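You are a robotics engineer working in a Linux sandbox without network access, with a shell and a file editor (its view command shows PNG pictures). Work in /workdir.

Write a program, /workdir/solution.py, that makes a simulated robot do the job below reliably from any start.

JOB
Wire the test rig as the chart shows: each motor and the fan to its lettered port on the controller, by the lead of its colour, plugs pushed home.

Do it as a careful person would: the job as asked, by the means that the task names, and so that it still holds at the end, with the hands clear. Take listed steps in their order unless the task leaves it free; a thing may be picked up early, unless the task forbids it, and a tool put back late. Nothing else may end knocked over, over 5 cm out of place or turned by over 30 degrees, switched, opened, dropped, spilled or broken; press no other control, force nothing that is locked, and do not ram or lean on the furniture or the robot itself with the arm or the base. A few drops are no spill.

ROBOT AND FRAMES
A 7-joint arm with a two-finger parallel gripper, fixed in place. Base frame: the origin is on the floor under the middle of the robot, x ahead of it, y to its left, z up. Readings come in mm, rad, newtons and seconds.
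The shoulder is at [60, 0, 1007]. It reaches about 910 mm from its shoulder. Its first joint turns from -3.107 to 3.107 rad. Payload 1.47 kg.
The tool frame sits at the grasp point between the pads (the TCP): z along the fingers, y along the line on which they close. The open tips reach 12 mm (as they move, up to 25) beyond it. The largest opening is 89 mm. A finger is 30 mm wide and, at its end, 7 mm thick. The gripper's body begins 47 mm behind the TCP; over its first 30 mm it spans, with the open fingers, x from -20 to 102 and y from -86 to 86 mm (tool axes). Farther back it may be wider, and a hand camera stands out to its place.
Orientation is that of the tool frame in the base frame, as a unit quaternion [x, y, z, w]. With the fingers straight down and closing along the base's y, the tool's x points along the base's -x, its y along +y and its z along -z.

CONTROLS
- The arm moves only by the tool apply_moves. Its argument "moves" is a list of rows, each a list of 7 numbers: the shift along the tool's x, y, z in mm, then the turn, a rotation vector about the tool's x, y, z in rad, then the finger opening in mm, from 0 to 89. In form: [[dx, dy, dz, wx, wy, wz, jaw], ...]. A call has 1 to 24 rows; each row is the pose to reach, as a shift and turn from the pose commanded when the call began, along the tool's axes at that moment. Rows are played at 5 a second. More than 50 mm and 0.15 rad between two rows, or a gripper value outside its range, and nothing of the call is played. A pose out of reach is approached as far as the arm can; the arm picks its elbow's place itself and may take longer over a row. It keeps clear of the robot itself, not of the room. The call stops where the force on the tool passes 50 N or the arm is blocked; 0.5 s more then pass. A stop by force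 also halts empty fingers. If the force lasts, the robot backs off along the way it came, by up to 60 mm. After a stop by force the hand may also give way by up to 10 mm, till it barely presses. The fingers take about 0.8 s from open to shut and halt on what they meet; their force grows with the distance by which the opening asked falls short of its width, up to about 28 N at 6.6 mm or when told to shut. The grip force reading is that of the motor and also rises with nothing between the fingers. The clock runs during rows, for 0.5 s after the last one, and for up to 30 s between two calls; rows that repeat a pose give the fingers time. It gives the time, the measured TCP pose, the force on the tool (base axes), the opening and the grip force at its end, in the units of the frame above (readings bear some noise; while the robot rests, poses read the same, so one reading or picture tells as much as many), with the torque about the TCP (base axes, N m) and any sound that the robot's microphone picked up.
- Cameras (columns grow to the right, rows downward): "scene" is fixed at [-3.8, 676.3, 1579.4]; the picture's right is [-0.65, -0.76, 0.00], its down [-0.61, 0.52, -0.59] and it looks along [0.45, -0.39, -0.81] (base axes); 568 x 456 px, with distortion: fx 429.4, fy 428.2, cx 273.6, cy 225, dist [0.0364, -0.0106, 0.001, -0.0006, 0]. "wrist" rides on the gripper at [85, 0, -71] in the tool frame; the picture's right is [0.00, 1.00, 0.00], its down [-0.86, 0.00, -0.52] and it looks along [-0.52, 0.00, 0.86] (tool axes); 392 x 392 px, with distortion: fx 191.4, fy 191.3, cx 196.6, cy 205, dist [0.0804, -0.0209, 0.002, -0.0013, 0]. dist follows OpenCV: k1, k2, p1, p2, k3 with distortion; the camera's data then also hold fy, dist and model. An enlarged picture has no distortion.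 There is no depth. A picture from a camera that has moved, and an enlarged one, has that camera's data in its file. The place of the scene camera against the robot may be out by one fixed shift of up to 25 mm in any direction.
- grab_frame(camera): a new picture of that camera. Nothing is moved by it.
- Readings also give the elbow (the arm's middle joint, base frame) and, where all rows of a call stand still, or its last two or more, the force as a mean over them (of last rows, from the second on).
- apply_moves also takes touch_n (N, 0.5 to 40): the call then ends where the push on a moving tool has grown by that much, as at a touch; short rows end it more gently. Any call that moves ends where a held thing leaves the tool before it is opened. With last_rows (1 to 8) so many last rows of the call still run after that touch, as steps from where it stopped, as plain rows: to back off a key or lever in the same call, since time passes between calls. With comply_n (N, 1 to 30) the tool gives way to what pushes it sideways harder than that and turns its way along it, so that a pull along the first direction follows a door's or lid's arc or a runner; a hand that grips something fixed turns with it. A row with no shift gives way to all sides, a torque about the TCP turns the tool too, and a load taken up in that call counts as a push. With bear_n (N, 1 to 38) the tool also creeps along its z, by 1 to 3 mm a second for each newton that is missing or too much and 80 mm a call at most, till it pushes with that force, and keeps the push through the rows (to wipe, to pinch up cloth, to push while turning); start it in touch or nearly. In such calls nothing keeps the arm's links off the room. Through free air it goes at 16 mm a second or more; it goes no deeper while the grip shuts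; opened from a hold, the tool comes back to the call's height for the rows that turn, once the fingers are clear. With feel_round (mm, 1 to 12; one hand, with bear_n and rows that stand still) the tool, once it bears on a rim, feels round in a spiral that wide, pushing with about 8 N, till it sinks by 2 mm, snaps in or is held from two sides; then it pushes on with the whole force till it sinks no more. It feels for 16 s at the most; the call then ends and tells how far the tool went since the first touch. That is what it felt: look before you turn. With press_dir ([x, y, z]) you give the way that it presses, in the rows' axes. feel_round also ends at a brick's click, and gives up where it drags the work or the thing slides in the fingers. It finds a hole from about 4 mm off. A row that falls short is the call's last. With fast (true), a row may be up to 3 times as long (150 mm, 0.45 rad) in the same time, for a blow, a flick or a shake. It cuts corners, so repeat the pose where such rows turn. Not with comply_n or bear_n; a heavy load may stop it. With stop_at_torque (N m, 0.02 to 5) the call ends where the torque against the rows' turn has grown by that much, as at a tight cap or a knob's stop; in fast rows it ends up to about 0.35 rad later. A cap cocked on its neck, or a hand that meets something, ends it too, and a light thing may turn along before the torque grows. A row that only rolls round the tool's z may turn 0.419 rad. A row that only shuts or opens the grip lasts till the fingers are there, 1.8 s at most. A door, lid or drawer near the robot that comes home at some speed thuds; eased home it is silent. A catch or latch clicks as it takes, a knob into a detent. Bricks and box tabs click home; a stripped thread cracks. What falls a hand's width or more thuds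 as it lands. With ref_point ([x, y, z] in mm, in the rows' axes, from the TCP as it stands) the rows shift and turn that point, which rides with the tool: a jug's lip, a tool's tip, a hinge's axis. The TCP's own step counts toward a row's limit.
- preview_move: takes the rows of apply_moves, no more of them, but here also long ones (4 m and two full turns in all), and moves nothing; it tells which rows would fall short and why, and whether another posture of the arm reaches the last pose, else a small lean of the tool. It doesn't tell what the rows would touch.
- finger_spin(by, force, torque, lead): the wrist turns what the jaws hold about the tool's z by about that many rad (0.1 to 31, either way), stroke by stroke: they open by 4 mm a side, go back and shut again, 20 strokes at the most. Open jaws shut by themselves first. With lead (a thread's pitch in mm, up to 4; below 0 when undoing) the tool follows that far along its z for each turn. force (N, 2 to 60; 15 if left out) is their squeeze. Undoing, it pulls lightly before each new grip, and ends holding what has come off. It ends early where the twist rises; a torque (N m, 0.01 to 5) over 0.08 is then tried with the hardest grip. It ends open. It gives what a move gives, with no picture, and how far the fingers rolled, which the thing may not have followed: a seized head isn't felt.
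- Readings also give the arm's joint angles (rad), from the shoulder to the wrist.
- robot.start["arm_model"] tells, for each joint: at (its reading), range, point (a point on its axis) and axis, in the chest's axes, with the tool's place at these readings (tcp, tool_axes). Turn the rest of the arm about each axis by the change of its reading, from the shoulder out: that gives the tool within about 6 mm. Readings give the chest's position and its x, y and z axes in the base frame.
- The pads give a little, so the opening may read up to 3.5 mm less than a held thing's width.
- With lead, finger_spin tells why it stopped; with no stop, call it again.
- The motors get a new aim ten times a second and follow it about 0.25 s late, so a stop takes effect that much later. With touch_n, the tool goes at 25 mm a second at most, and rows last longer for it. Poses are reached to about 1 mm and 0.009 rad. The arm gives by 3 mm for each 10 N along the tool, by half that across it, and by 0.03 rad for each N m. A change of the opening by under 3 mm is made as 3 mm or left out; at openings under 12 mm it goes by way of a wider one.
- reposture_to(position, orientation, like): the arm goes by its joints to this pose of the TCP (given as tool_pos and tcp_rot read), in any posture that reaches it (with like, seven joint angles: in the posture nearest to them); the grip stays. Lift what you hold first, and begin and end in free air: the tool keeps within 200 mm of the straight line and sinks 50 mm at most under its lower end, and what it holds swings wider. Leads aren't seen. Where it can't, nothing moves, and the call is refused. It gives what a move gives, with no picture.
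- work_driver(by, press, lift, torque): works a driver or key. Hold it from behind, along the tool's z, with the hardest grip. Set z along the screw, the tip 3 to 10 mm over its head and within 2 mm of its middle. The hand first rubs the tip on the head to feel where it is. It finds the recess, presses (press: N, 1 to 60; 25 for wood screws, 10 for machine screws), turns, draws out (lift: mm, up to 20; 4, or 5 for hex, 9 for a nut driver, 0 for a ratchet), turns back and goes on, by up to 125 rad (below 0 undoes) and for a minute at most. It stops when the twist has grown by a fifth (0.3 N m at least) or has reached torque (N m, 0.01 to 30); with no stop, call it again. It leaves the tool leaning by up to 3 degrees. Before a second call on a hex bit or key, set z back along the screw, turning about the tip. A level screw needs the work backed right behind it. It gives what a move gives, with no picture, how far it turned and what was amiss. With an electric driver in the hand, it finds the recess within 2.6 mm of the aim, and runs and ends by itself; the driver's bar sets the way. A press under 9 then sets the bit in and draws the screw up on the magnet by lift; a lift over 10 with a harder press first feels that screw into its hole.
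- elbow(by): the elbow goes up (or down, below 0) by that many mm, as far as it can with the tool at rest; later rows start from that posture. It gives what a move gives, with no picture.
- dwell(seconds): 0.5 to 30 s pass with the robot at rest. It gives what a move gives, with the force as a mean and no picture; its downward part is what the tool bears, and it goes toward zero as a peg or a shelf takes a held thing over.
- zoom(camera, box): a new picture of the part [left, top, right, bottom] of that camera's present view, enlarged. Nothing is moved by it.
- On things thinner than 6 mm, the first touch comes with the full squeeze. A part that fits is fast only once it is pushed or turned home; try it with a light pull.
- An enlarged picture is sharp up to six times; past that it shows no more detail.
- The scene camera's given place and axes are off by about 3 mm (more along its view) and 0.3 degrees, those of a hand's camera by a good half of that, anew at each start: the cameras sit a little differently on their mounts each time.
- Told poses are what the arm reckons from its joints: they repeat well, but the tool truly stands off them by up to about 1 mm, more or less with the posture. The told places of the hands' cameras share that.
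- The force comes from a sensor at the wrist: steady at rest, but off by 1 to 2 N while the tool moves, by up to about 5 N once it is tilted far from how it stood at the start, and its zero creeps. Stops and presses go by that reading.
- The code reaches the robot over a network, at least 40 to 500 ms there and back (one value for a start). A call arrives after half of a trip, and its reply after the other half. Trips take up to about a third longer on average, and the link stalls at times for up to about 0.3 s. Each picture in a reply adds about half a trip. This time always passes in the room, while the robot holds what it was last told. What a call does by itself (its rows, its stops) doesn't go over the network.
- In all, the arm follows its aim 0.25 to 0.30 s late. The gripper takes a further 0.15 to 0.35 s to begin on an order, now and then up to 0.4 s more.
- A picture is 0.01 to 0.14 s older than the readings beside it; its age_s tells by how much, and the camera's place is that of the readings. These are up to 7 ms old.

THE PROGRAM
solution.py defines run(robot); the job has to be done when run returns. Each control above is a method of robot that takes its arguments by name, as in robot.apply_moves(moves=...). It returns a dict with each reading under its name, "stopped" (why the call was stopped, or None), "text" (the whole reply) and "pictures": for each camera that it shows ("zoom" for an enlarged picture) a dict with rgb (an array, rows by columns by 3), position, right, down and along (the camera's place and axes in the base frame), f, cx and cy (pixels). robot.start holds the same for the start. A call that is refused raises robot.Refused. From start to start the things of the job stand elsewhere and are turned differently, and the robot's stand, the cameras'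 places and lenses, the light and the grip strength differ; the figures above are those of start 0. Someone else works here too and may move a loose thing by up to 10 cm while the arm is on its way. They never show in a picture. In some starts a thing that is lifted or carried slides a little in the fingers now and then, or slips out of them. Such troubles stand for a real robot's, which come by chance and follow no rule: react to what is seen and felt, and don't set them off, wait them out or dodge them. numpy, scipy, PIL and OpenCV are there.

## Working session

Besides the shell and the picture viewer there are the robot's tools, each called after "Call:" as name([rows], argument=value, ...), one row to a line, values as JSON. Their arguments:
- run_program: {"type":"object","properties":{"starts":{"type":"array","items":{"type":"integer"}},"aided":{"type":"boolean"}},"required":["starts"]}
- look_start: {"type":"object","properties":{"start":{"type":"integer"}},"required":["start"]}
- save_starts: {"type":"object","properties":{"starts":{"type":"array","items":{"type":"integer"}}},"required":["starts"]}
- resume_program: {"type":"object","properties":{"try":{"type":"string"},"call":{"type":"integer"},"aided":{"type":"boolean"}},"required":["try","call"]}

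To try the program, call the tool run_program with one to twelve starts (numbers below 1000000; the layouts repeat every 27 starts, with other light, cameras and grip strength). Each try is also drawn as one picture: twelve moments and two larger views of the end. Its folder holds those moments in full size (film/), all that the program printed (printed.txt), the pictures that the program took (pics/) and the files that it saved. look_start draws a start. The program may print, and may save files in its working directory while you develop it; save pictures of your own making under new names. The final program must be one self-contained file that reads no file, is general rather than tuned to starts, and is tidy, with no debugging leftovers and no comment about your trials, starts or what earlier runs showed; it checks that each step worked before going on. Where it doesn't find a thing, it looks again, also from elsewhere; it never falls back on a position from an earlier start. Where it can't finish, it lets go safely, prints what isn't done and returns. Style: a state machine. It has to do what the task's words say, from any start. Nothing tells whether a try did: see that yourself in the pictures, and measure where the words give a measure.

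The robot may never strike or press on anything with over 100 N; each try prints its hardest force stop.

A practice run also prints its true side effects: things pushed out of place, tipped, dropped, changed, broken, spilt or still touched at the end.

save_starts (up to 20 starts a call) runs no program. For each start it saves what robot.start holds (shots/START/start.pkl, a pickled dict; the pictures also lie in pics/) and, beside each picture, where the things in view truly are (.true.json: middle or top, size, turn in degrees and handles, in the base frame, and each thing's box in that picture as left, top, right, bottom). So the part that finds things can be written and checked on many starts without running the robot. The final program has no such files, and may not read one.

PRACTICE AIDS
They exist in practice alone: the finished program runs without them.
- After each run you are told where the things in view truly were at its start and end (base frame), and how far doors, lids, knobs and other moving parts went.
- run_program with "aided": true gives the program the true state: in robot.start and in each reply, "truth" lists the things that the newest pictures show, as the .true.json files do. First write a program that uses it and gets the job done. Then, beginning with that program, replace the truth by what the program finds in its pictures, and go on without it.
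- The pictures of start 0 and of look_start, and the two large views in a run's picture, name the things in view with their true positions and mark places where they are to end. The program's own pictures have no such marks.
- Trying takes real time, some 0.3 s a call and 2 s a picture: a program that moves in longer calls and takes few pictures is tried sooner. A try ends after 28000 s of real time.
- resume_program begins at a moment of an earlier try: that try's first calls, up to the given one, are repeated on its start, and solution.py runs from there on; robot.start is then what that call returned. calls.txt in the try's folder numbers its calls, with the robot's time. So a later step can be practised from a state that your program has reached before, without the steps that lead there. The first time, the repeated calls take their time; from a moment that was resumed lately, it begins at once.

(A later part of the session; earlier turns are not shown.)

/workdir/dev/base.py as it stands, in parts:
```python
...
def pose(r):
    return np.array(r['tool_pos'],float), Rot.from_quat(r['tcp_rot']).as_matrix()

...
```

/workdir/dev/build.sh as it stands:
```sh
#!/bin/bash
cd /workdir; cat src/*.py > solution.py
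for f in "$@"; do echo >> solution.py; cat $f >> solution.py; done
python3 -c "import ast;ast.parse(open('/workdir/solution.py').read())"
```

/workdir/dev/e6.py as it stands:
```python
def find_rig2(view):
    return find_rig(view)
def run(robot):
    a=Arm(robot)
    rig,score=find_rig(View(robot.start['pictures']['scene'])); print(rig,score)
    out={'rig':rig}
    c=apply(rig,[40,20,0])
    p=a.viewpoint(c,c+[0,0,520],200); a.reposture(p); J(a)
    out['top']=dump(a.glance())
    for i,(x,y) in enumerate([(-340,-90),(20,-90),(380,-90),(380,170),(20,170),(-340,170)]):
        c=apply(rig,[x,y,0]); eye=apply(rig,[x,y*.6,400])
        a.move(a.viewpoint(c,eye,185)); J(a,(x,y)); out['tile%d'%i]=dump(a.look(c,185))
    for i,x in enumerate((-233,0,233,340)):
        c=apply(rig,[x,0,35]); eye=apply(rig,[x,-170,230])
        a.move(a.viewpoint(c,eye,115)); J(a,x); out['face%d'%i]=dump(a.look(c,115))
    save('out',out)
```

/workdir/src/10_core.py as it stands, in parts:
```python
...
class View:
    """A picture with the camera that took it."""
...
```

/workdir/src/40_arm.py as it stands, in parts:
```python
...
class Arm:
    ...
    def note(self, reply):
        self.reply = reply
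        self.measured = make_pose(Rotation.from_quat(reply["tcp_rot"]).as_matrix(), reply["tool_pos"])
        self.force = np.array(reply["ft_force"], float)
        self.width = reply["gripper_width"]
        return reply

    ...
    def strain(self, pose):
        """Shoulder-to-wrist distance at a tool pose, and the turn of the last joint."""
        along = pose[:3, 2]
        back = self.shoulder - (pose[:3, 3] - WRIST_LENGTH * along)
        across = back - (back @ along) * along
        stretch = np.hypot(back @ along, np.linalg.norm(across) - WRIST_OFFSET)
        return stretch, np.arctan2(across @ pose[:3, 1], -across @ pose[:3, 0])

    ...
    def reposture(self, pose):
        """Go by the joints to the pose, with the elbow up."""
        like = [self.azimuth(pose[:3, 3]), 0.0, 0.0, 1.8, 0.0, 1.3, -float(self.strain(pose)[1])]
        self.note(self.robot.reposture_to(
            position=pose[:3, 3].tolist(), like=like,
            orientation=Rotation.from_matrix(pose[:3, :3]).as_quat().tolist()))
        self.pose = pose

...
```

Call:
run_program(starts=[7,4,0,16,25,6], aided=true)

```text
start 7: the program crashed; ended at 7 s after 2 calls; force stops 0; side effects: none; picture: runs/009_start7/film.png
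truly, at the start (base frame, mm): red lead middle [475.0, -91.0, 742.0]; red plug middle [487.0, 165.0, 746.0], turned -3.0 degrees; red plug middle [463.0, -347.0, 746.0], turned 177.0 degrees; green lead middle [402.0, 8.0, 743.0]; green plug middle [395.0, 187.0, 746.0], turned 2.0 degrees; green plug middle [408.0, -170.0, 746.0], turned -178.0 degrees; blue lead middle [388.0, -334.0, 743.0]; blue plug middle [354.0, -158.0, 746.0], turned 11.0 degrees; blue plug middle [423.0, -510.0, 746.0], turned -169.0 degrees; yellow lead middle [625.0, -199.0, 743.0]; yellow plug middle [627.0, 58.0, 746.0], turned 0.0 degrees; yellow plug middle [623.0, -455.0, 746.0], turned 180.0 degrees; white lead middle [693.0, -172.0, 742.0]; white plug middle [703.0, 110.0, 746.0], turned -2.0 degrees; white plug middle [682.0, -453.0, 746.0], turned 178.0 degrees
truly, at the end (base frame, mm): red lead middle [475.0, -91.0, 742.0]; red plug middle [487.0, 165.0, 746.0], turned -3.0 degrees; red plug middle [463.0, -347.0, 746.0], turned 177.0 degrees; green lead middle [402.0, 8.0, 743.0]; green plug middle [395.0, 187.0, 746.0], turned 2.0 degrees; green plug middle [408.0, -170.0, 746.0], turned -178.0 degrees; blue lead middle [388.0, -334.0, 743.0]; blue plug middle [354.0, -158.0, 746.0], turned 11.0 degrees; blue plug middle [423.0, -510.0, 746.0], turned -169.0 degrees; yellow lead middle [625.0, -199.0, 743.0]; yellow plug middle [627.0, 58.0, 746.0], turned 0.0 degrees; yellow plug middle [623.0, -455.0, 746.0], turned 180.0 degrees; white lead middle [693.0, -172.0, 742.0]; white plug middle [703.0, 110.0, 746.0], turned -2.0 degrees; white plug middle [682.0, -453.0, 746.0], turned 178.0 degrees
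[[-1.24821731e-03  9.99999221e-01  0.00000000e+00  4.92611309e+02]
 [-9.99999221e-01 -1.24821731e-03  0.00000000e+00 -1.91659246e+02]
 [ 0.00000000e+00  0.00000000e+00  1.00000000e+00  7.40000000e+02]
 [ 0.00000000e+00  0.00000000e+00  0.00000000e+00  1.00000000e+00]] 0.8162451982498169
 t 6.6 q [-2.599, -0.833, 1.339, 1.044, 0.817, 2.035, 1.22] strain [609.53   1.67] err [ 0.3 -0.4 -0.4]
Traceback (most recent call last):
  File "solution.py", line 421, in run
    out['top']=dump(a.glance())
                    ~~~~~~~~^^
  File "solution.py", line 374, in glance
    return self.picture(self.robot.grab_frame(camera="wrist"), "wrist")
           ~~~~~~~~~~~~^^^^^^^^^^^^^^^^^^^^^^^^^^^^^^^^^^^^^^^^^^^^^^^^
  File "solution.py", line 364, in picture
    view = View(self.note(reply)["pictures"][name])
                ~~~~~~~~~^^^^^^^
  File "solution.py", line 287, in note
    self.measured = make_pose(Rotation.from_quat(reply["tcp_rot"]).as_matrix(), reply["tool_pos"])
                                                 ~~~~~^^^^^^^^^^^
KeyError: 'tcp_rot'

start 4: the program crashed; ended at 5 s after 2 calls; force stops 0; side effects: none; picture: runs/009_start4/film.png
truly, at the start (base frame, mm): red lead middle [574.0, 74.0, 742.0]; red plug middle [583.0, 331.0, 746.0], turned -2.0 degrees; red plug middle [566.0, -182.0, 746.0], turned 176.0 degrees; green lead middle [468.0, 200.0, 743.0]; green plug middle [472.0, 379.0, 746.0], turned -1.0 degrees; green plug middle [463.0, 21.0, 746.0], turned 179.0 degrees; blue lead middle [529.0, -298.0, 743.0]; blue plug middle [524.0, -120.0, 746.0], turned 8.0 degrees; blue plug middle [512.0, -476.0, 746.0], turned 172.0 degrees; yellow lead middle [761.0, -56.0, 743.0]; yellow plug middle [751.0, 200.0, 746.0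], turned 2.0 degrees; yellow plug middle [772.0, -313.0, 746.0], turned -178.0 degrees; white lead middle [794.0, 76.0, 742.0]; white plug middle [740.0, 353.0, 746.0], turned 11.0 degrees; white plug middle [848.0, -201.0, 746.0], turned -169.0 degrees
truly, at the end (base frame, mm): red lead middle [574.0, 74.0, 742.0]; red plug middle [583.0, 331.0, 746.0], turned -2.0 degrees; red plug middle [566.0, -182.0, 746.0], turned 176.0 degrees; green lead middle [468.0, 200.0, 743.0]; green plug middle [472.0, 379.0, 746.0], turned -1.0 degrees; green plug middle [463.0, 21.0, 746.0], turned 179.0 degrees; blue lead middle [529.0, -298.0, 743.0]; blue plug middle [524.0, -120.0, 746.0], turned 8.0 degrees; blue plug middle [512.0, -476.0, 746.0], turned 172.0 degrees; yellow lead middle [761.0, -56.0, 743.0]; yellow plug middle [751.0, 200.0, 746.0], turned 2.0 degrees; yellow plug middle [772.0, -313.0, 746.0], turned -178.0 degrees; white lead middle [794.0, 76.0, 742.0]; white plug middle [740.0, 353.0, 746.0], turned 11.0 degrees; white plug middle [848.0, -201.0, 746.0], turned -169.0 degrees
[[ 1.56786357e-02  9.99877083e-01  0.00000000e+00  6.22091452e+02]
 [-9.99877083e-01  1.56786357e-02  0.00000000e+00 -4.18518130e+01]
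 [ 0.00000000e+00  0.00000000e+00  1.00000000e+00  7.40000000e+02]
 [ 0.00000000e+00  0.00000000e+00  0.00000000e+00  1.00000000e+00]] 0.8550558090209961
 t 5.2 q [0.499, 0.164, -0.616, 1.297, 0.023, 1.592, 0.559] strain [5.8527e+02 5.7000e-01] err [-0.3 -0.4  0.1]
Traceback (most recent call last):
  File "solution.py", line 421, in run
    out['top']=dump(a.glance())
                    ~~~~~~~~^^
  File "solution.py", line 374, in glance
    return self.picture(self.robot.grab_frame(camera="wrist"), "wrist")
           ~~~~~~~~~~~~^^^^^^^^^^^^^^^^^^^^^^^^^^^^^^^^^^^^^^^^^^^^^^^^
  File "solution.py", line 364, in picture
    view = View(self.note(reply)["pictures"][name])
                ~~~~~~~~~^^^^^^^
  File "solution.py", line 287, in note
    self.measured = make_pose(Rotation.from_quat(reply["tcp_rot"]).as_matrix(), reply["tool_pos"])
                                                 ~~~~~^^^^^^^^^^^
KeyError: 'tcp_rot'

start 0: the program crashed; ended at 6 s after 2 calls; force stops 0; side effects: none; picture: runs/009_start0/film.png
truly, at the start (base frame, mm): red lead middle [351.0, 368.0, 742.0]; red plug middle [162.0, 541.0, 746.0], turned 47.0 degrees; red plug middle [540.0, 194.0, 746.0], turned -133.0 degrees; green lead middle [346.0, 426.0, 743.0]; green plug middle [230.0, 563.0, 746.0], turned 40.0 degrees; green plug middle [461.0, 290.0, 746.0], turned -140.0 degrees; blue lead middle [517.0, 125.0, 743.0]; blue plug middle [388.0, 249.0, 746.0], turned 46.0 degrees; blue plug middle [646.0, 1.0, 746.0], turned -134.0 degrees; yellow lead middle [597.0, 372.0, 743.0]; yellow plug middle [406.0, 542.0, 746.0], turned 48.0 degrees; yellow plug middle [790.0, 202.0, 746.0], turned -130.0 degrees; white lead middle [547.0, 472.0,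 742.0]; white plug middle [356.0, 680.0, 746.0], turned 42.0 degrees; white plug middle [737.0, 264.0, 746.0], turned -136.0 degrees
truly, at the end (base frame, mm): red lead middle [351.0, 368.0, 742.0]; red plug middle [162.0, 541.0, 746.0], turned 47.0 degrees; red plug middle [540.0, 194.0, 746.0], turned -133.0 degrees; green lead middle [346.0, 426.0, 743.0]; green plug middle [230.0, 563.0, 746.0], turned 40.0 degrees; green plug middle [461.0, 290.0, 746.0], turned -140.0 degrees; blue lead middle [517.0, 125.0, 743.0]; blue plug middle [388.0, 249.0, 746.0], turned 46.0 degrees; blue plug middle [646.0, 1.0, 746.0], turned -134.0 degrees; yellow lead middle [597.0, 372.0, 743.0]; yellow plug middle [406.0, 542.0, 746.0], turned 48.0 degrees; yellow plug middle [790.0, 202.0, 746.0], turned -130.0 degrees; white lead middle [547.0, 472.0, 742.0]; white plug middle [356.0, 680.0, 746.0], turned 42.0 degrees; white plug middle [737.0, 264.0, 746.0], turned -136.0 degrees
[[ 7.09208733e-01  7.04998562e-01  0.00000000e+00  4.96118891e+02]
 [-7.04998562e-01  7.09208733e-01  0.00000000e+00  3.20189304e+02]
 [ 0.00000000e+00  0.00000000e+00  1.00000000e+00  7.40000000e+02]
 [ 0.00000000e+00  0.00000000e+00  0.00000000e+00  1.00000000e+00]] 0.9032345414161682
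 t 5.6 q [-0.449, 0.766, 1.707, 1.079, -0.757, 1.904, -0.728] strain [606.74  -1.13] err [ 0.1  0.4 -0.4]
Traceback (most recent call last):
  File "solution.py", line 421, in run
    out['top']=dump(a.glance())
                    ~~~~~~~~^^
  File "solution.py", line 374, in glance
    return self.picture(self.robot.grab_frame(camera="wrist"), "wrist")
           ~~~~~~~~~~~~^^^^^^^^^^^^^^^^^^^^^^^^^^^^^^^^^^^^^^^^^^^^^^^^
  File "solution.py", line 364, in picture
    view = View(self.note(reply)["pictures"][name])
                ~~~~~~~~~^^^^^^^
  File "solution.py", line 287, in note
    self.measured = make_pose(Rotation.from_quat(reply["tcp_rot"]).as_matrix(), reply["tool_pos"])
                                                 ~~~~~^^^^^^^^^^^
KeyError: 'tcp_rot'

start 16: the program crashed; ended at 4 s after 2 calls; force stops 0; side effects: none; picture: runs/009_start16/film.png
truly, at the start (base frame, mm): red lead middle [430.0, -90.0, 742.0]; red plug middle [453.0, 165.0, 746.0], turned -5.0 degrees; red plug middle [406.0, -346.0, 746.0], turned 175.0 degrees; green lead middle [410.0, 73.0, 743.0]; green plug middle [413.0, 252.0, 746.0], turned -1.0 degrees; green plug middle [406.0, -106.0, 746.0], turned 179.0 degrees; blue lead middle [321.0, -349.0, 743.0]; blue plug middle [343.0, -171.0, 746.0], turned -7.0 degrees; blue plug middle [300.0, -527.0, 746.0], turned 173.0 degrees; yellow lead middle [580.0, -183.0, 743.0]; yellow plug middle [597.0, 73.0, 746.0], turned -4.0 degrees; yellow plug middle [563.0, -439.0, 746.0], turned 176.0 degrees; white lead middle [657.0, -251.0, 742.0]; white plug middle [639.0, 30.0, 746.0], turned 4.0 degrees; white plug middle [675.0, -532.0, 746.0], turned -176.0 degrees
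truly, at the end (base frame, mm): red lead middle [430.0, -90.0, 742.0]; red plug middle [453.0, 165.0, 746.0], turned -5.0 degrees; red plug middle [406.0, -346.0, 746.0], turned 175.0 degrees; green lead middle [410.0, 73.0, 743.0]; green plug middle [413.0, 252.0, 746.0], turned -1.0 degrees; green plug middle [406.0, -106.0, 746.0], turned 179.0 degrees; blue lead middle [321.0, -349.0, 743.0]; blue plug middle [343.0, -171.0, 746.0], turned -7.0 degrees; blue plug middle [300.0, -527.0, 746.0], turned 173.0 degrees; yellow lead middle [580.0, -183.0, 743.0]; yellow plug middle [597.0, 73.0, 746.0], turned -4.0 degrees; yellow plug middle [563.0, -439.0, 746.0], turned 176.0 degrees; white lead middle [657.0, -251.0, 742.0]; white plug middle [639.0, 30.0, 746.0], turned 4.0 degrees; white plug middle [675.0, -532.0, 746.0], turned -176.0 degrees; wiring chart middle [797.0, -141.0, 873.0], turned -96.0 degrees
[[ 1.49495276e-03  9.99998883e-01  0.00000000e+00  4.77734528e+02]
 [-9.99998883e-01  1.49495276e-03  0.00000000e+00 -1.79632190e+02]
 [ 0.00000000e+00  0.00000000e+00  1.00000000e+00  7.40000000e+02]
 [ 0.00000000e+00  0.00000000e+00  0.00000000e+00  1.00000000e+00]] 0.8846554160118103
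 t 4.0 q [-2.443, -0.777, 1.328, 1.176, 0.705, 1.967, 1.225] strain [595.51   1.67] err [ 0.2 -0.2 -0.2]
Traceback (most recent call last):
  File "solution.py", line 421, in run
    out['top']=dump(a.glance())
                    ~~~~~~~~^^
  File "solution.py", line 374, in glance
    return self.picture(self.robot.grab_frame(camera="wrist"), "wrist")
           ~~~~~~~~~~~~^^^^^^^^^^^^^^^^^^^^^^^^^^^^^^^^^^^^^^^^^^^^^^^^
  File "solution.py", line 364, in picture
    view = View(self.note(reply)["pictures"][name])
                ~~~~~~~~~^^^^^^^
  File "solution.py", line 287, in note
    self.measured = make_pose(Rotation.from_quat(reply["tcp_rot"]).as_matrix(), reply["tool_pos"])
                                                 ~~~~~^^^^^^^^^^^
KeyError: 'tcp_rot'

start 25: the program crashed; ended at 6 s after 2 calls; force stops 0; side effects: none; picture: runs/009_start25/film.png
truly, at the start (base frame, mm): red lead middle [493.0, -62.0, 743.0]; red plug middle [475.0, 194.0, 746.0], turned 2.0 degrees; red plug middle [519.0, -317.0, 750.0], turned -172.0 degrees; green lead middle [529.0, 237.0, 744.0]; green plug middle [595.0, 403.0, 746.0], turned -20.0 degrees; green plug middle [449.0, 78.0, 747.0], turned 151.0 degrees; blue lead middle [525.0, -333.0, 743.0]; blue plug middle [468.0, -163.0, 746.0], turned 18.0 degrees; blue plug middle [579.0, -504.0, 746.0], turned -162.0 degrees; yellow lead middle [768.0, 4.0, 743.0]; yellow plug middle [800.0, 258.0, 746.0], turned -7.0 degrees; yellow plug middle [736.0, -251.0, 746.0], turned 173.0 degrees; white lead middle [827.0, -37.0, 742.0]; white plug middle [872.0, 242.0, 746.0], turned -9.0 degrees; white plug middle [782.0, -315.0, 746.0], turned 171.0 degrees
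truly, at the end (base frame, mm): red lead middle [493.0, -62.0, 743.0]; red plug middle [475.0, 194.0, 746.0], turned 2.0 degrees; red plug middle [519.0, -317.0, 750.0], turned -172.0 degrees; green lead middle [529.0, 237.0, 744.0]; green plug middle [595.0, 403.0, 746.0], turned -20.0 degrees; green plug middle [449.0, 78.0, 747.0], turned 151.0 degrees; blue lead middle [525.0, -333.0, 743.0]; blue plug middle [468.0, -163.0, 746.0], turned 18.0 degrees; yellow lead middle [768.0, 4.0, 743.0]; yellow plug middle [800.0, 258.0, 746.0], turned -7.0 degrees; yellow plug middle [736.0, -251.0, 746.0], turned 173.0 degrees; white lead middle [827.0, -37.0, 742.0]; white plug middle [872.0, 242.0, 746.0], turned -9.0 degrees; white plug middle [782.0, -315.0, 746.0], turned 171.0 degrees
[[-6.44684725e-03  9.99979219e-01  0.00000000e+00  6.02314752e+02]
 [-9.99979219e-01 -6.44684725e-03  0.00000000e+00 -3.29860675e+01]
 [ 0.00000000e+00  0.00000000e+00  1.00000000e+00  7.40000000e+02]
 [ 0.00000000e+00  0.00000000e+00  0.00000000e+00  1.00000000e+00]] 0.7078550457954407
 t 5.8 q [0.918, 0.649, -1.55, 1.101, 0.59, 1.831, 0.805] strain [605.82   1.13] err [0.2 0.4 0.1]
Traceback (most recent call last):
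  File "solution.py", line 421, in run
    out['top']=dump(a.glance())
                    ~~~~~~~~^^
  File "solution.py", line 374, in glance
    return self.picture(self.robot.grab_frame(camera="wrist"), "wrist")
           ~~~~~~~~~~~~^^^^^^^^^^^^^^^^^^^^^^^^^^^^^^^^^^^^^^^^^^^^^^^^
  File "solution.py", line 364, in picture
    view = View(self.note(reply)["pictures"][name])
                ~~~~~~~~~^^^^^^^
  File "solution.py", line 287, in note
    self.measured = make_pose(Rotation.from_quat(reply["tcp_rot"]).as_matrix(), reply["tool_pos"])
                                                 ~~~~~^^^^^^^^^^^
KeyError: 'tcp_rot'

start 6: the program crashed; ended at 5 s after 2 calls; force stops 0; side effects: none; picture: runs/009_start6/film.png
truly, at the start (base frame, mm): red lead middle [259.0, -318.0, 742.0]; red plug middle [458.0, -159.0, 746.0], turned -58.0 degrees; red plug middle [79.0, -500.0, 746.0], turned 136.0 degrees; green lead middle [349.0, -191.0, 743.0]; green plug middle [490.0, -79.0, 746.0], turned -52.0 degrees; green plug middle [209.0, -302.0, 746.0], turned 128.0 degrees; blue lead middle [72.0, -457.0, 743.0]; blue plug middle [228.0, -369.0, 746.0], turned -63.0 degrees; blue plug middle [-81.0, -549.0, 746.0], turned 120.0 degrees; yellow lead middle [326.0, -517.0, 743.0]; yellow plug middle [479.0, -317.0, 746.0], turned -46.0 degrees; yellow plug middle [185.0, -727.0, 746.0], turned 142.0 degrees; white lead middle [435.0, -393.0, 742.0]; white plug middle [610.0, -171.0, 746.0], turned -37.0 degrees; white plug middle [250.0, -606.0, 746.0], turned 137.0 degrees
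truly, at the end (base frame, mm): red lead middle [259.0, -318.0, 742.0]; red plug middle [458.0, -159.0, 746.0], turned -58.0 degrees; red plug middle [79.0, -500.0, 746.0], turned 136.0 degrees; green lead middle [349.0, -191.0, 743.0]; green plug middle [490.0, -79.0, 746.0], turned -52.0 degrees; green plug middle [209.0, -302.0, 746.0], turned 128.0 degrees; blue lead middle [72.0, -457.0, 743.0]; blue plug middle [228.0, -369.0, 746.0], turned -63.0 degrees; blue plug middle [-81.0, -549.0, 746.0], turned 120.0 degrees; yellow lead middle [326.0, -517.0, 743.0]; yellow plug middle [479.0, -317.0, 746.0], turned -46.0 degrees; yellow plug middle [185.0, -727.0, 746.0], turned 142.0 degrees; white lead middle [435.0, -393.0, 742.0]; white plug middle [610.0, -171.0, 746.0], turned -37.0 degrees; white plug middle [250.0, -606.0, 746.0], turned 137.0 degrees
[[-6.97795528e-01  7.16297006e-01  0.00000000e+00  2.86960293e+02]
 [-7.16297006e-01 -6.97795528e-01  0.00000000e+00 -3.82878899e+02]
 [ 0.00000000e+00  0.00000000e+00  1.00000000e+00  7.40000000e+02]
 [ 0.00000000e+00  0.00000000e+00  0.00000000e+00  1.00000000e+00]] 0.8680143356323242
 t 4.3 q [0.152, 0.703, -1.789, 1.248, 0.602, 1.916, 1.26] strain [586.11   1.67] err [ 0.3 -0.1 -0. ]
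Traceback (most recent call last):
  File "solution.py", line 421, in run
    out['top']=dump(a.glance())
                    ~~~~~~~~^^
  File "solution.py", line 374, in glance
    return self.picture(self.robot.grab_frame(camera="wrist"), "wrist")
           ~~~~~~~~~~~~^^^^^^^^^^^^^^^^^^^^^^^^^^^^^^^^^^^^^^^^^^^^^^^^
  File "solution.py", line 364, in picture
    view = View(self.note(reply)["pictures"][name])
                ~~~~~~~~~^^^^^^^
  File "solution.py", line 287, in note
    self.measured = make_pose(Rotation.from_quat(reply["tcp_rot"]).as_matrix(), reply["tool_pos"])
                                                 ~~~~~^^^^^^^^^^^
KeyError: 'tcp_rot'
```

```bash
cd /workdir; python3 - <<'E'
s=open('src/40_arm.py').read()
s=s.replace('view = View(self.note(reply)["pictures"][name])','view = View(reply["pictures"][name])')
s=s.replace('1.3, -float(self.strain(pose)[1])]','1.3, float(self.strain(pose)[1])]')
open('src/40_arm.py','w').write(s)
E
cat > dev/rt.py <<'E'
import pickle
_log=open('log.txt','w',buffering=1)
def log(*a): print(*a,file=_log)
np.set_printoptions(suppress=True,precision=2,linewidth=200)
def dump(view):
    d=dict(view.__dict__); d['rgb']=d['rgb'].astype(np.uint8); return d
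def save(name,obj): pickle.dump(obj,open(name+'.pkl','wb'))
def J(a,tag=''): log(tag,'t',a.reply['time'],'q',a.reply['joint angles'],'strain',np.round(a.strain(a.pose),2),'err',np.round(a.measured[:3,3]-a.pose[:3,3],1),'F',a.force,'w',a.width)
E
sed -i 's/; print(rig,score)//' dev/e6.py; dev/build.sh dev/rt.py dev/e6.py
```

```text
(no output)
```

Call:
run_program(starts=[7,4,0,16,25,6], aided=true)

```text
start 7: the program crashed; ended at 29 s after 15 calls; force stops 0; side effects: none; picture: runs/010_start7/film.png
truly, at the start (base frame, mm): red lead middle [475.0, -91.0, 742.0]; red plug middle [487.0, 165.0, 746.0], turned -3.0 degrees; red plug middle [463.0, -347.0, 746.0], turned 177.0 degrees; green lead middle [402.0, 8.0, 743.0]; green plug middle [395.0, 187.0, 746.0], turned 2.0 degrees; green plug middle [408.0, -170.0, 746.0], turned -178.0 degrees; blue lead middle [388.0, -334.0, 743.0]; blue plug middle [354.0, -158.0, 746.0], turned 11.0 degrees; blue plug middle [423.0, -510.0, 746.0], turned -169.0 degrees; yellow lead middle [625.0, -199.0, 743.0]; yellow plug middle [627.0, 58.0, 746.0], turned 0.0 degrees; yellow plug middle [623.0, -455.0, 746.0], turned 180.0 degrees; white lead middle [693.0, -172.0, 742.0]; white plug middle [703.0, 110.0, 746.0], turned -2.0 degrees; white plug middle [682.0, -453.0, 746.0], turned 178.0 degrees
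truly, at the end (base frame, mm): red lead middle [475.0, -91.0, 742.0]; red plug middle [487.0, 165.0, 746.0], turned -3.0 degrees; red plug middle [463.0, -347.0, 746.0], turned 177.0 degrees; green lead middle [402.0, 8.0, 743.0]; green plug middle [395.0, 187.0, 746.0], turned 2.0 degrees; green plug middle [408.0, -170.0, 746.0], turned -178.0 degrees; blue lead middle [388.0, -334.0, 743.0]; blue plug middle [354.0, -158.0, 746.0], turned 11.0 degrees; blue plug middle [423.0, -510.0, 746.0], turned -169.0 degrees; yellow lead middle [625.0, -199.0, 743.0]; yellow plug middle [627.0, 58.0, 746.0], turned 0.0 degrees; yellow plug middle [623.0, -455.0, 746.0], turned 180.0 degrees; white lead middle [693.0, -172.0, 742.0]; white plug middle [703.0, 110.0, 746.0], turned -2.0 degrees; white plug middle [682.0, -453.0, 746.0], turned 178.0 degrees
Traceback (most recent call last):
  File "solution.py", line 430, in run
    a.move(a.viewpoint(c,eye,115)); J(a,x); out['face%d'%i]=dump(a.look(c,115))
           ~~~~~~~~~~~^^^^^^^^^^^
  File "solution.py", line 405, in viewpoint
    raise Setback("no place to look from")
<run_path>.Setback: no place to look from

start 4: the program crashed; ended at 27 s after 16 calls; force stops 0; side effects: none; picture: runs/010_start4/film.png
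truly, at the start (base frame, mm): red lead middle [574.0, 74.0, 742.0]; red plug middle [583.0, 331.0, 746.0], turned -2.0 degrees; red plug middle [566.0, -182.0, 746.0], turned 176.0 degrees; green lead middle [468.0, 200.0, 743.0]; green plug middle [472.0, 379.0, 746.0], turned -1.0 degrees; green plug middle [463.0, 21.0, 746.0], turned 179.0 degrees; blue lead middle [529.0, -298.0, 743.0]; blue plug middle [524.0, -120.0, 746.0], turned 8.0 degrees; blue plug middle [512.0, -476.0, 746.0], turned 172.0 degrees; yellow lead middle [761.0, -56.0, 743.0]; yellow plug middle [751.0, 200.0, 746.0], turned 2.0 degrees; yellow plug middle [772.0, -313.0, 746.0], turned -178.0 degrees; white lead middle [794.0, 76.0, 742.0]; white plug middle [740.0, 353.0, 746.0], turned 11.0 degrees; white plug middle [848.0, -201.0, 746.0], turned -169.0 degrees
truly, at the end (base frame, mm): red lead middle [574.0, 74.0, 742.0]; red plug middle [583.0, 331.0, 746.0], turned -2.0 degrees; red plug middle [566.0, -182.0, 746.0], turned 176.0 degrees; green lead middle [468.0, 200.0, 743.0]; green plug middle [472.0, 379.0, 746.0], turned -1.0 degrees; green plug middle [463.0, 21.0, 746.0], turned 179.0 degrees; blue lead middle [529.0, -298.0, 743.0]; blue plug middle [524.0, -120.0, 746.0], turned 8.0 degrees; yellow lead middle [761.0, -56.0, 743.0]; yellow plug middle [751.0, 200.0, 746.0], turned 2.0 degrees; yellow plug middle [772.0, -313.0, 746.0], turned -178.0 degrees; white lead middle [794.0, 76.0, 742.0]; white plug middle [740.0, 353.0, 746.0], turned 11.0 degrees; white plug middle [848.0, -201.0, 746.0], turned -169.0 degrees; folded green t-shirt middle [622.0, 590.0, 771.0], turned -89.0 degrees; folded green t-shirt middle [625.0, 595.0, 750.0], turned -91.0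 degrees
Traceback (most recent call last):
  File "solution.py", line 430, in run
    a.move(a.viewpoint(c,eye,115)); J(a,x); out['face%d'%i]=dump(a.look(c,115))
           ~~~~~~~~~~~^^^^^^^^^^^
  File "solution.py", line 405, in viewpoint
    raise Setback("no place to look from")
<run_path>.Setback: no place to look from

start 0: the program crashed; ended at 29 s after 16 calls; force stops 0; side effects: none; picture: runs/010_start0/film.png
truly, at the start (base frame, mm): red lead middle [351.0, 368.0, 742.0]; red plug middle [162.0, 541.0, 746.0], turned 47.0 degrees; red plug middle [540.0, 194.0, 746.0], turned -133.0 degrees; green lead middle [346.0, 426.0, 743.0]; green plug middle [230.0, 563.0, 746.0], turned 40.0 degrees; green plug middle [461.0, 290.0, 746.0], turned -140.0 degrees; blue lead middle [517.0, 125.0, 743.0]; blue plug middle [388.0, 249.0, 746.0], turned 46.0 degrees; blue plug middle [646.0, 1.0, 746.0], turned -134.0 degrees; yellow lead middle [597.0, 372.0, 743.0]; yellow plug middle [406.0, 542.0, 746.0], turned 48.0 degrees; yellow plug middle [790.0, 202.0, 746.0], turned -130.0 degrees; white lead middle [547.0, 472.0, 742.0]; white plug middle [356.0, 680.0, 746.0], turned 42.0 degrees; white plug middle [737.0, 264.0, 746.0], turned -136.0 degrees
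truly, at the end (base frame, mm): red lead middle [351.0, 368.0, 742.0]; red plug middle [162.0, 541.0, 746.0], turned 47.0 degrees; red plug middle [540.0, 194.0, 746.0], turned -133.0 degrees; green lead middle [346.0, 426.0, 743.0]; green plug middle [230.0, 563.0, 746.0], turned 40.0 degrees; green plug middle [461.0, 290.0, 746.0], turned -140.0 degrees; blue lead middle [517.0, 125.0, 743.0]; blue plug middle [388.0, 249.0, 746.0], turned 46.0 degrees; blue plug middle [646.0, 1.0, 746.0], turned -134.0 degrees; yellow lead middle [597.0, 372.0, 743.0]; yellow plug middle [406.0, 542.0, 746.0], turned 48.0 degrees; yellow plug middle [790.0, 202.0, 746.0], turned -130.0 degrees; white lead middle [547.0, 472.0, 742.0]; white plug middle [356.0, 680.0, 746.0], turned 42.0 degrees; white plug middle [737.0, 264.0, 746.0], turned -136.0 degrees; folded green t-shirt middle [57.0, 756.0, 750.0], turned -46.0 degrees
Traceback (most recent call last):
  File "solution.py", line 430, in run
    a.move(a.viewpoint(c,eye,115)); J(a,x); out['face%d'%i]=dump(a.look(c,115))
           ~~~~~~~~~~~^^^^^^^^^^^
  File "solution.py", line 405, in viewpoint
    raise Setback("no place to look from")
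<run_path>.Setback: no place to look from

start 16: the program crashed; ended at 21 s after 14 calls; force stops 0; side effects: none; picture: runs/010_start16/film.png
truly, at the start (base frame, mm): red lead middle [430.0, -90.0, 742.0]; red plug middle [453.0, 165.0, 746.0], turned -5.0 degrees; red plug middle [406.0, -346.0, 746.0], turned 175.0 degrees; green lead middle [410.0, 73.0, 743.0]; green plug middle [413.0, 252.0, 746.0], turned -1.0 degrees; green plug middle [406.0, -106.0, 746.0], turned 179.0 degrees; blue lead middle [321.0, -349.0, 743.0]; blue plug middle [343.0, -171.0, 746.0], turned -7.0 degrees; blue plug middle [300.0, -527.0, 746.0], turned 173.0 degrees; yellow lead middle [580.0, -183.0, 743.0]; yellow plug middle [597.0, 73.0, 746.0], turned -4.0 degrees; yellow plug middle [563.0, -439.0, 746.0], turned 176.0 degrees; white lead middle [657.0, -251.0, 742.0]; white plug middle [639.0, 30.0, 746.0], turned 4.0 degrees; white plug middle [675.0, -532.0, 746.0], turned -176.0 degrees
truly, at the end (base frame, mm): red lead middle [430.0, -90.0, 742.0]; red plug middle [453.0, 165.0, 746.0], turned -5.0 degrees; green lead middle [410.0, 73.0, 743.0]; green plug middle [413.0, 252.0, 746.0], turned -1.0 degrees; blue lead middle [321.0, -349.0, 743.0]; blue plug middle [300.0, -527.0, 746.0], turned 173.0 degrees; yellow lead middle [580.0, -183.0, 743.0]; yellow plug middle [597.0, 73.0, 746.0], turned -4.0 degrees; yellow plug middle [563.0, -439.0, 746.0], turned 176.0 degrees; white lead middle [657.0, -251.0, 742.0]; white plug middle [639.0, 30.0, 746.0], turned 4.0 degrees; white plug middle [675.0, -532.0, 746.0], turned -176.0 degrees; folded green t-shirt middle [472.0, 440.0, 771.0], turned -89.0 degrees; folded green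 t-shirt middle [475.0, 444.0, 750.0], turned -91.0 degrees
Traceback (most recent call last):
  File "solution.py", line 430, in run
    a.move(a.viewpoint(c,eye,115)); J(a,x); out['face%d'%i]=dump(a.look(c,115))
           ~~~~~~~~~~~^^^^^^^^^^^
  File "solution.py", line 405, in viewpoint
    raise Setback("no place to look from")
<run_path>.Setback: no place to look from

start 25: the program crashed; ended at 26 s after 14 calls; force stops 0; side effects: none; picture: runs/010_start25/film.png
truly, at the start (base frame, mm): red lead middle [493.0, -62.0, 743.0]; red plug middle [475.0, 194.0, 746.0], turned 2.0 degrees; red plug middle [519.0, -317.0, 750.0], turned -172.0 degrees; green lead middle [529.0, 237.0, 744.0]; green plug middle [595.0, 403.0, 746.0], turned -20.0 degrees; green plug middle [449.0, 78.0, 747.0], turned 151.0 degrees; blue lead middle [525.0, -333.0, 743.0]; blue plug middle [468.0, -163.0, 746.0], turned 18.0 degrees; blue plug middle [579.0, -504.0, 746.0], turned -162.0 degrees; yellow lead middle [768.0, 4.0, 743.0]; yellow plug middle [800.0, 258.0, 746.0], turned -7.0 degrees; yellow plug middle [736.0, -251.0, 746.0], turned 173.0 degrees; white lead middle [827.0, -37.0, 742.0]; white plug middle [872.0, 242.0, 746.0], turned -9.0 degrees; white plug middle [782.0, -315.0, 746.0], turned 171.0 degrees
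truly, at the end (base frame, mm): red lead middle [493.0, -62.0, 743.0]; red plug middle [475.0, 194.0, 746.0], turned 2.0 degrees; red plug middle [519.0, -317.0, 750.0], turned -172.0 degrees; green lead middle [529.0, 237.0, 744.0]; green plug middle [595.0, 403.0, 746.0], turned -20.0 degrees; green plug middle [449.0, 78.0, 747.0], turned 151.0 degrees; blue lead middle [525.0, -333.0, 743.0]; blue plug middle [468.0, -163.0, 746.0], turned 18.0 degrees; yellow lead middle [768.0, 4.0, 743.0]; yellow plug middle [800.0, 258.0, 746.0], turned -7.0 degrees; yellow plug middle [736.0, -251.0, 746.0], turned 173.0 degrees; white lead middle [827.0, -37.0, 742.0]; white plug middle [872.0, 242.0, 746.0], turned -9.0 degrees; white plug middle [782.0, -315.0, 746.0], turned 171.0 degrees; folded green t-shirt middle [622.0, 590.0, 771.0], turned -89.0 degrees
Traceback (most recent call last):
  File "solution.py", line 430, in run
    a.move(a.viewpoint(c,eye,115)); J(a,x); out['face%d'%i]=dump(a.look(c,115))
           ~~~~~~~~~~~^^^^^^^^^^^
  File "solution.py", line 405, in viewpoint
    raise Setback("no place to look from")
<run_path>.Setback: no place to look from

start 6: the program crashed; ended at 29 s after 15 calls; force stops 0; side effects: none; picture: runs/010_start6/film.png
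truly, at the start (base frame, mm): red lead middle [259.0, -318.0, 742.0]; red plug middle [458.0, -159.0, 746.0], turned -58.0 degrees; red plug middle [79.0, -500.0, 746.0], turned 136.0 degrees; green lead middle [349.0, -191.0, 743.0]; green plug middle [490.0, -79.0, 746.0], turned -52.0 degrees; green plug middle [209.0, -302.0, 746.0], turned 128.0 degrees; blue lead middle [72.0, -457.0, 743.0]; blue plug middle [228.0, -369.0, 746.0], turned -63.0 degrees; blue plug middle [-81.0, -549.0, 746.0], turned 120.0 degrees; yellow lead middle [326.0, -517.0, 743.0]; yellow plug middle [479.0, -317.0, 746.0], turned -46.0 degrees; yellow plug middle [185.0, -727.0, 746.0], turned 142.0 degrees; white lead middle [435.0, -393.0, 742.0]; white plug middle [610.0, -171.0, 746.0], turned -37.0 degrees; white plug middle [250.0, -606.0, 746.0], turned 137.0 degrees
truly, at the end (base frame, mm): red lead middle [259.0, -318.0, 742.0]; red plug middle [458.0, -159.0, 746.0], turned -58.0 degrees; red plug middle [79.0, -500.0, 746.0], turned 136.0 degrees; green lead middle [349.0, -191.0, 743.0]; green plug middle [490.0, -79.0, 746.0], turned -52.0 degrees; green plug middle [209.0, -302.0, 746.0], turned 128.0 degrees; blue lead middle [72.0, -457.0, 743.0]; blue plug middle [228.0, -369.0, 746.0], turned -63.0 degrees; blue plug middle [-81.0, -549.0, 746.0], turned 120.0 degrees; yellow lead middle [326.0, -517.0, 743.0]; yellow plug middle [479.0, -317.0, 746.0], turned -46.0 degrees; yellow plug middle [185.0, -727.0, 746.0], turned 142.0 degrees; white lead middle [435.0, -393.0, 742.0]; white plug middle [610.0, -171.0, 746.0], turned -37.0 degrees; white plug middle [250.0, -606.0, 746.0], turned 137.0 degrees; folded green t-shirt middle [716.0, 48.0, 771.0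], turned -134.0 degrees
Traceback (most recent call last):
  File "solution.py", line 430, in run
    a.move(a.viewpoint(c,eye,115)); J(a,x); out['face%d'%i]=dump(a.look(c,115))
           ~~~~~~~~~~~^^^^^^^^^^^
  File "solution.py", line 405, in viewpoint
    raise Setback("no place to look from")
<run_path>.Setback: no place to look from
```

```bash
cd /workdir; tail -n 20 runs/010_*/log.txt
```

```text
==> runs/010_start0/log.txt <==
 t 6.2 q [0.26, 0.253, 0.169, 1.133, 0.087, 1.705, -1.18] strain [606.74  -1.13] err [-0.5  0.4 -0.3] F [ 0.3  0.  -0.3] w 88.9
(-340, -90) t 8.8 q [0.59, -0.091, 0.543, 1.895, 0.145, 1.222, -0.74] strain [476.27  -0.63] err [ 0.2 -0.  -0.5] F [0.6 0.2 0.1] w 88.9
(20, -90) t 11.5 q [0.367, -0.529, -0.033, 2.342, 0.339, 1.274, -0.806] strain [365.29  -0.5 ] err [-0.2 -0.5 -0.4] F [ 0.5  0.  -0.1] w 88.9
(380, -90) t 14.2 q [0.096, 0.375, -0.305, 1.326, 0.244, 1.415, -1.248] strain [578.91  -1.11] err [0.4 0.1 0.1] F [-0.2 -0.1 -0.1] w 88.9
(380, 170) t 16.9 q [0.182, 0.592, -0.222, 1.143, 0.436, 1.126, -0.845] strain [602.59  -0.64] err [-0.  -0.4  0.4] F [ 0.4 -0.2 -0.5] w 88.9
(20, 170) t 19.9 q [0.473, 0.417, -0.042, 1.299, 0.288, 1.349, -1.307] strain [583.39  -1.15] err [ 0.1 -0.6  0.8] F [ 0.2 -0.4 -0.6] w 88.9
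(-340, 170) t 23.3 q [0.977, 0.298, 0.152, 1.541, -0.089, 0.963, -0.538] strain [546.4   -0.59] err [ 0.7 -0.8 -0.2] F [ 0.7 -0.3 -0.4] w 88.9
-233 t 28.9 q [1.15, -0.099, 0.349, 2.594, -1.129, 0.728, 2.473] strain [272.57   1.68] err [-0.1  0.  -0.1] F [ 0.1  0.  -0.3] w 88.9

==> runs/010_start16/log.txt <==
 t 3.1 q [-0.168, 0.171, -0.086, 1.222, -0.126, 1.775, 1.759] strain [595.51   1.67] err [0.5 0.1 0.1] F [-0.1 -0.1  0.6] w 88.7
(-340, -90) t 6.1 q [0.25, -0.265, 0.379, 2.037, -0.042, 1.377, 1.738] strain [444.83   1.7 ] err [-0.6  0.4 -0.3] F [-0.1  0.   0.2] w 88.7
(20, -90) t 8.9 q [0.044, -0.539, -0.291, 2.281, -0.258, 1.299, 0.918] strain [382.35   0.68] err [ 0.4 -0.5 -0.5] F [-0.2  0.  -0.1] w 88.7
(380, -90) t 11.7 q [-0.323, 0.398, -0.852, 1.442, 0.319, 1.304, -0.143] strain [560.89   0.05] err [ 0.1 -0.1 -0.9] F [0.  0.  0.2] w 88.7
(380, 170) t 13.7 q [-0.295, 0.461, -0.702, 1.473, 0.438, 0.92, -0.323] strain [554.11  -0.07] err [ 0.2 -0.4  0.4] F [-0.4  0.1 -0.2] w 88.7
(20, 170) t 17.3 q [0.508, 0.428, -0.904, 1.393, 0.194, 1.473, 1.532] strain [570.52   1.65] err [-0.1 -0.3  0.3] F [-0.4 -0.1  0.4] w 88.7
(-340, 170) t 20.1 q [0.883, 0.599, -0.721, 1.068, 0.253, 1.665, 2.089] strain [612.38   2.22] err [ 0.2 -0.6  0.7] F [ 0.1 -0.6  0.8] w 88.7

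==> runs/010_start25/log.txt <==
 t 6.2 q [0.211, 0.255, -0.201, 1.133, -0.08, 1.71, 1.182] strain [605.82   1.13] err [ 0.   0.2 -0.5] F [0.2 0.2 0. ] w 88.9
(-340, -90) t 9.6 q [0.674, 0.401, 0.098, 1.258, -0.176, 1.511, 1.749] strain [589.6    1.65] err [ 0.8 -0.9  0.3] F [-0.1  0.1  0. ] w 88.9
(20, -90) t 12.9 q [0.293, -0.11, -0.18, 1.915, -0.161, 1.295, 1.314] strain [472.68   1.19] err [0.5 1.1 0.5] F [0.1 0.1 0.2] w 88.9
(380, -90) t 16.8 q [-0.244, 0.309, -0.756, 1.494, 0.351, 1.389, -1.333] strain [553.37  -1.11] err [-0.1  0.5 -0.8] F [ 0.   0.2 -0.1] w 88.9
(380, 170) t 18.8 q [-0.234, 0.559, -0.667, 1.292, 0.686, 1.152, -0.977] strain [580.83  -0.64] err [0.1 1.1 0. ] F [0.5 1.1 0.1] w 88.9
(20, 170) t 22.0 q [0.063, 0.45, -0.461, 1.292, 0.475, 1.386, -1.4] strain [583.84  -1.14] err [-0.1  0.1  0.6] F [-0.1 -0.1  0.4] w 88.9
(-340, 170) t 25.5 q [0.565, 0.489, -0.312, 1.246, 0.332, 1.213, -0.705] strain [590.21  -0.54] err [ 0.5  0.1 -0. ] F [-0.2  0.1  0.1] w 88.9

==> runs/010_start4/log.txt <==
 t 5.4 q [-0.019, 0.143, -0.01, 1.288, -0.084, 1.599, 0.627] strain [585.27   0.57] err [ 0.3 -0.3  0.6] F [ 0.   0.  -0.1] w 88.8
(-340, -90) t 8.1 q [0.531, 0.433, 0.267, 1.218, -0.248, 1.536, 1.798] strain [593.91   1.65] err [ 0.4 -0.2  0.6] F [ 1.  -0.5 -0.2] w 88.8
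(20, -90) t 10.4 q [0.108, -0.136, -0.054, 1.995, -0.08, 1.042, 1.279] strain [454.4    1.22] err [-0.5 -0.2  0.1] F [-0.1 -0.3 -0.4] w 88.8
(380, -90) t 14.0 q [-0.438, 0.394, -0.539, 1.335, 0.333, 1.429, -1.309] strain [577.42  -1.11] err [ 0.4  0.3 -0.1] F [ 0.1 -0.2  0.2] w 88.8
(380, 170) t 15.9 q [-0.407, 0.634, -0.44, 1.11, 0.579, 1.171, -0.895] strain [605.33  -0.64] err [0.2 0.1 0.4] F [-0.1 -0.3  0.1] w 88.8
(20, 170) t 18.9 q [-0.106, 0.522, -0.253, 1.157, 0.4, 1.407, -1.339] strain [602.01  -1.14] err [ 0.  -0.6  0. ] F [ 0.3 -0.1 -0.2] w 88.8
(-340, 170) t 21.6 q [0.435, 0.51, -0.147, 1.196, 0.239, 1.216, -0.663] strain [597.51  -0.54] err [-0.3 -0.  -0.1] F [ 0.5 -0.4  0.1] w 88.8
-233 t 26.6 q [0.96, 0.017, -0.215, 2.468, -1.148, 0.745, 2.459] strain [307.64   1.66] err [-0.2  0.4  0.1] F [-0.2 -0.2 -0.1] w 88.8

==> runs/010_start6/log.txt <==
 t 3.3 q [-0.855, 0.119, -0.026, 1.288, -0.138, 1.765, 1.775] strain [586.11   1.67] err [ 0.  -0.1  0.2] F [ 0.2 -0.3 -0.5] w 88.7
(-340, -90) t 6.4 q [-0.407, -0.122, 0.384, 1.906, -0.093, 1.377, 1.756] strain [474.04   1.68] err [-0.3 -0.  -0.3] F [ 0.4 -0.6  0. ] w 88.7
(20, -90) t 11.3 q [-0.897, 0.134, -0.112, 1.62, -0.089, 1.642, 2.765] strain [533.78   2.69] err [-0.7 -0.2 -0.3] F [ 0.3 -0.6 -0.1] w 88.7
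(380, -90) t 16.3 q [-1.293, 0.134, -0.422, 1.669, 0.051, 1.211, 0.019] strain [523.09   0.05] err [0.1 0.1 0.4] F [ 0.3 -0.5 -0.5] w 88.7
(380, 170) t 18.4 q [-1.239, 0.255, -0.339, 1.674, 0.162, 0.813, -0.175] strain [521.9   -0.07] err [ 0.5 -0.   0.3] F [ 0.5 -0.2  0. ] w 88.7
(20, 170) t 22.0 q [-0.728, 0.269, -0.12, 1.447, -0.11, 1.443, 1.735] strain [563.98   1.66] err [-0.3  0.3  0.5] F [ 0.1 -0.4  0. ] w 88.7
(-340, 170) t 28.9 q [-0.546, -0.073, 0.093, 1.998, -0.019, 0.873, -0.583] strain [453.03  -0.6 ] err [-0.1 -0.1  0.1] F [ 0.   0.1 -0.3] w 88.7

==> runs/010_start7/log.txt <==
 t 6.7 q [-0.03, 0.267, -0.305, 1.105, -0.059, 1.803, 1.709] strain [609.53   1.67] err [-0.7 -0.2 -0.3] F [-0.1  0.3  0.3] w 88.8
(-340, -90) t 10.6 q [0.34, -0.216, 0.255, 2.002, -0.082, 1.374, 1.77] strain [453.11   1.7 ] err [ 0.5 -0.2  0.3] F [-0.3  0.  -0.5] w 88.8
(20, -90) t 14.2 q [0.106, -0.483, -0.36, 2.234, -0.284, 1.279, 0.929] strain [395.45   0.67] err [ 0.4  0.2 -0.2] F [-0.1  0.4 -0.1] w 88.8
(380, -90) t 17.1 q [-0.387, 0.473, -0.819, 1.335, 0.365, 1.339, -0.154] strain [577.01   0.05] err [ 0.7 -0.6 -0.3] F [ 0.   0.1 -0.2] w 88.8
(380, 170) t 19.1 q [-0.311, 0.546, -0.726, 1.367, 0.492, 0.96, -0.33] strain [572.26  -0.07] err [-0.3 -0.1 -0.2] F [-0.5  0.3 -0.1] w 88.8
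(20, 170) t 26.1 q [-0.449, 0.532, -0.171, 1.091, 0.337, 1.482, -2.386] strain [609.71  -2.22] err [-0.3 -0.5 -0.6] F [ 0.9 -0.2 -0.2] w 88.8
(-340, 170) t 28.7 q [0.091, 0.298, -0.016, 1.401, 0.145, 1.464, -1.749] strain [569.9   -1.66] err [-0.4 -0.   0.2] F [-0.3 -0.3  0.4] w 88.8
```

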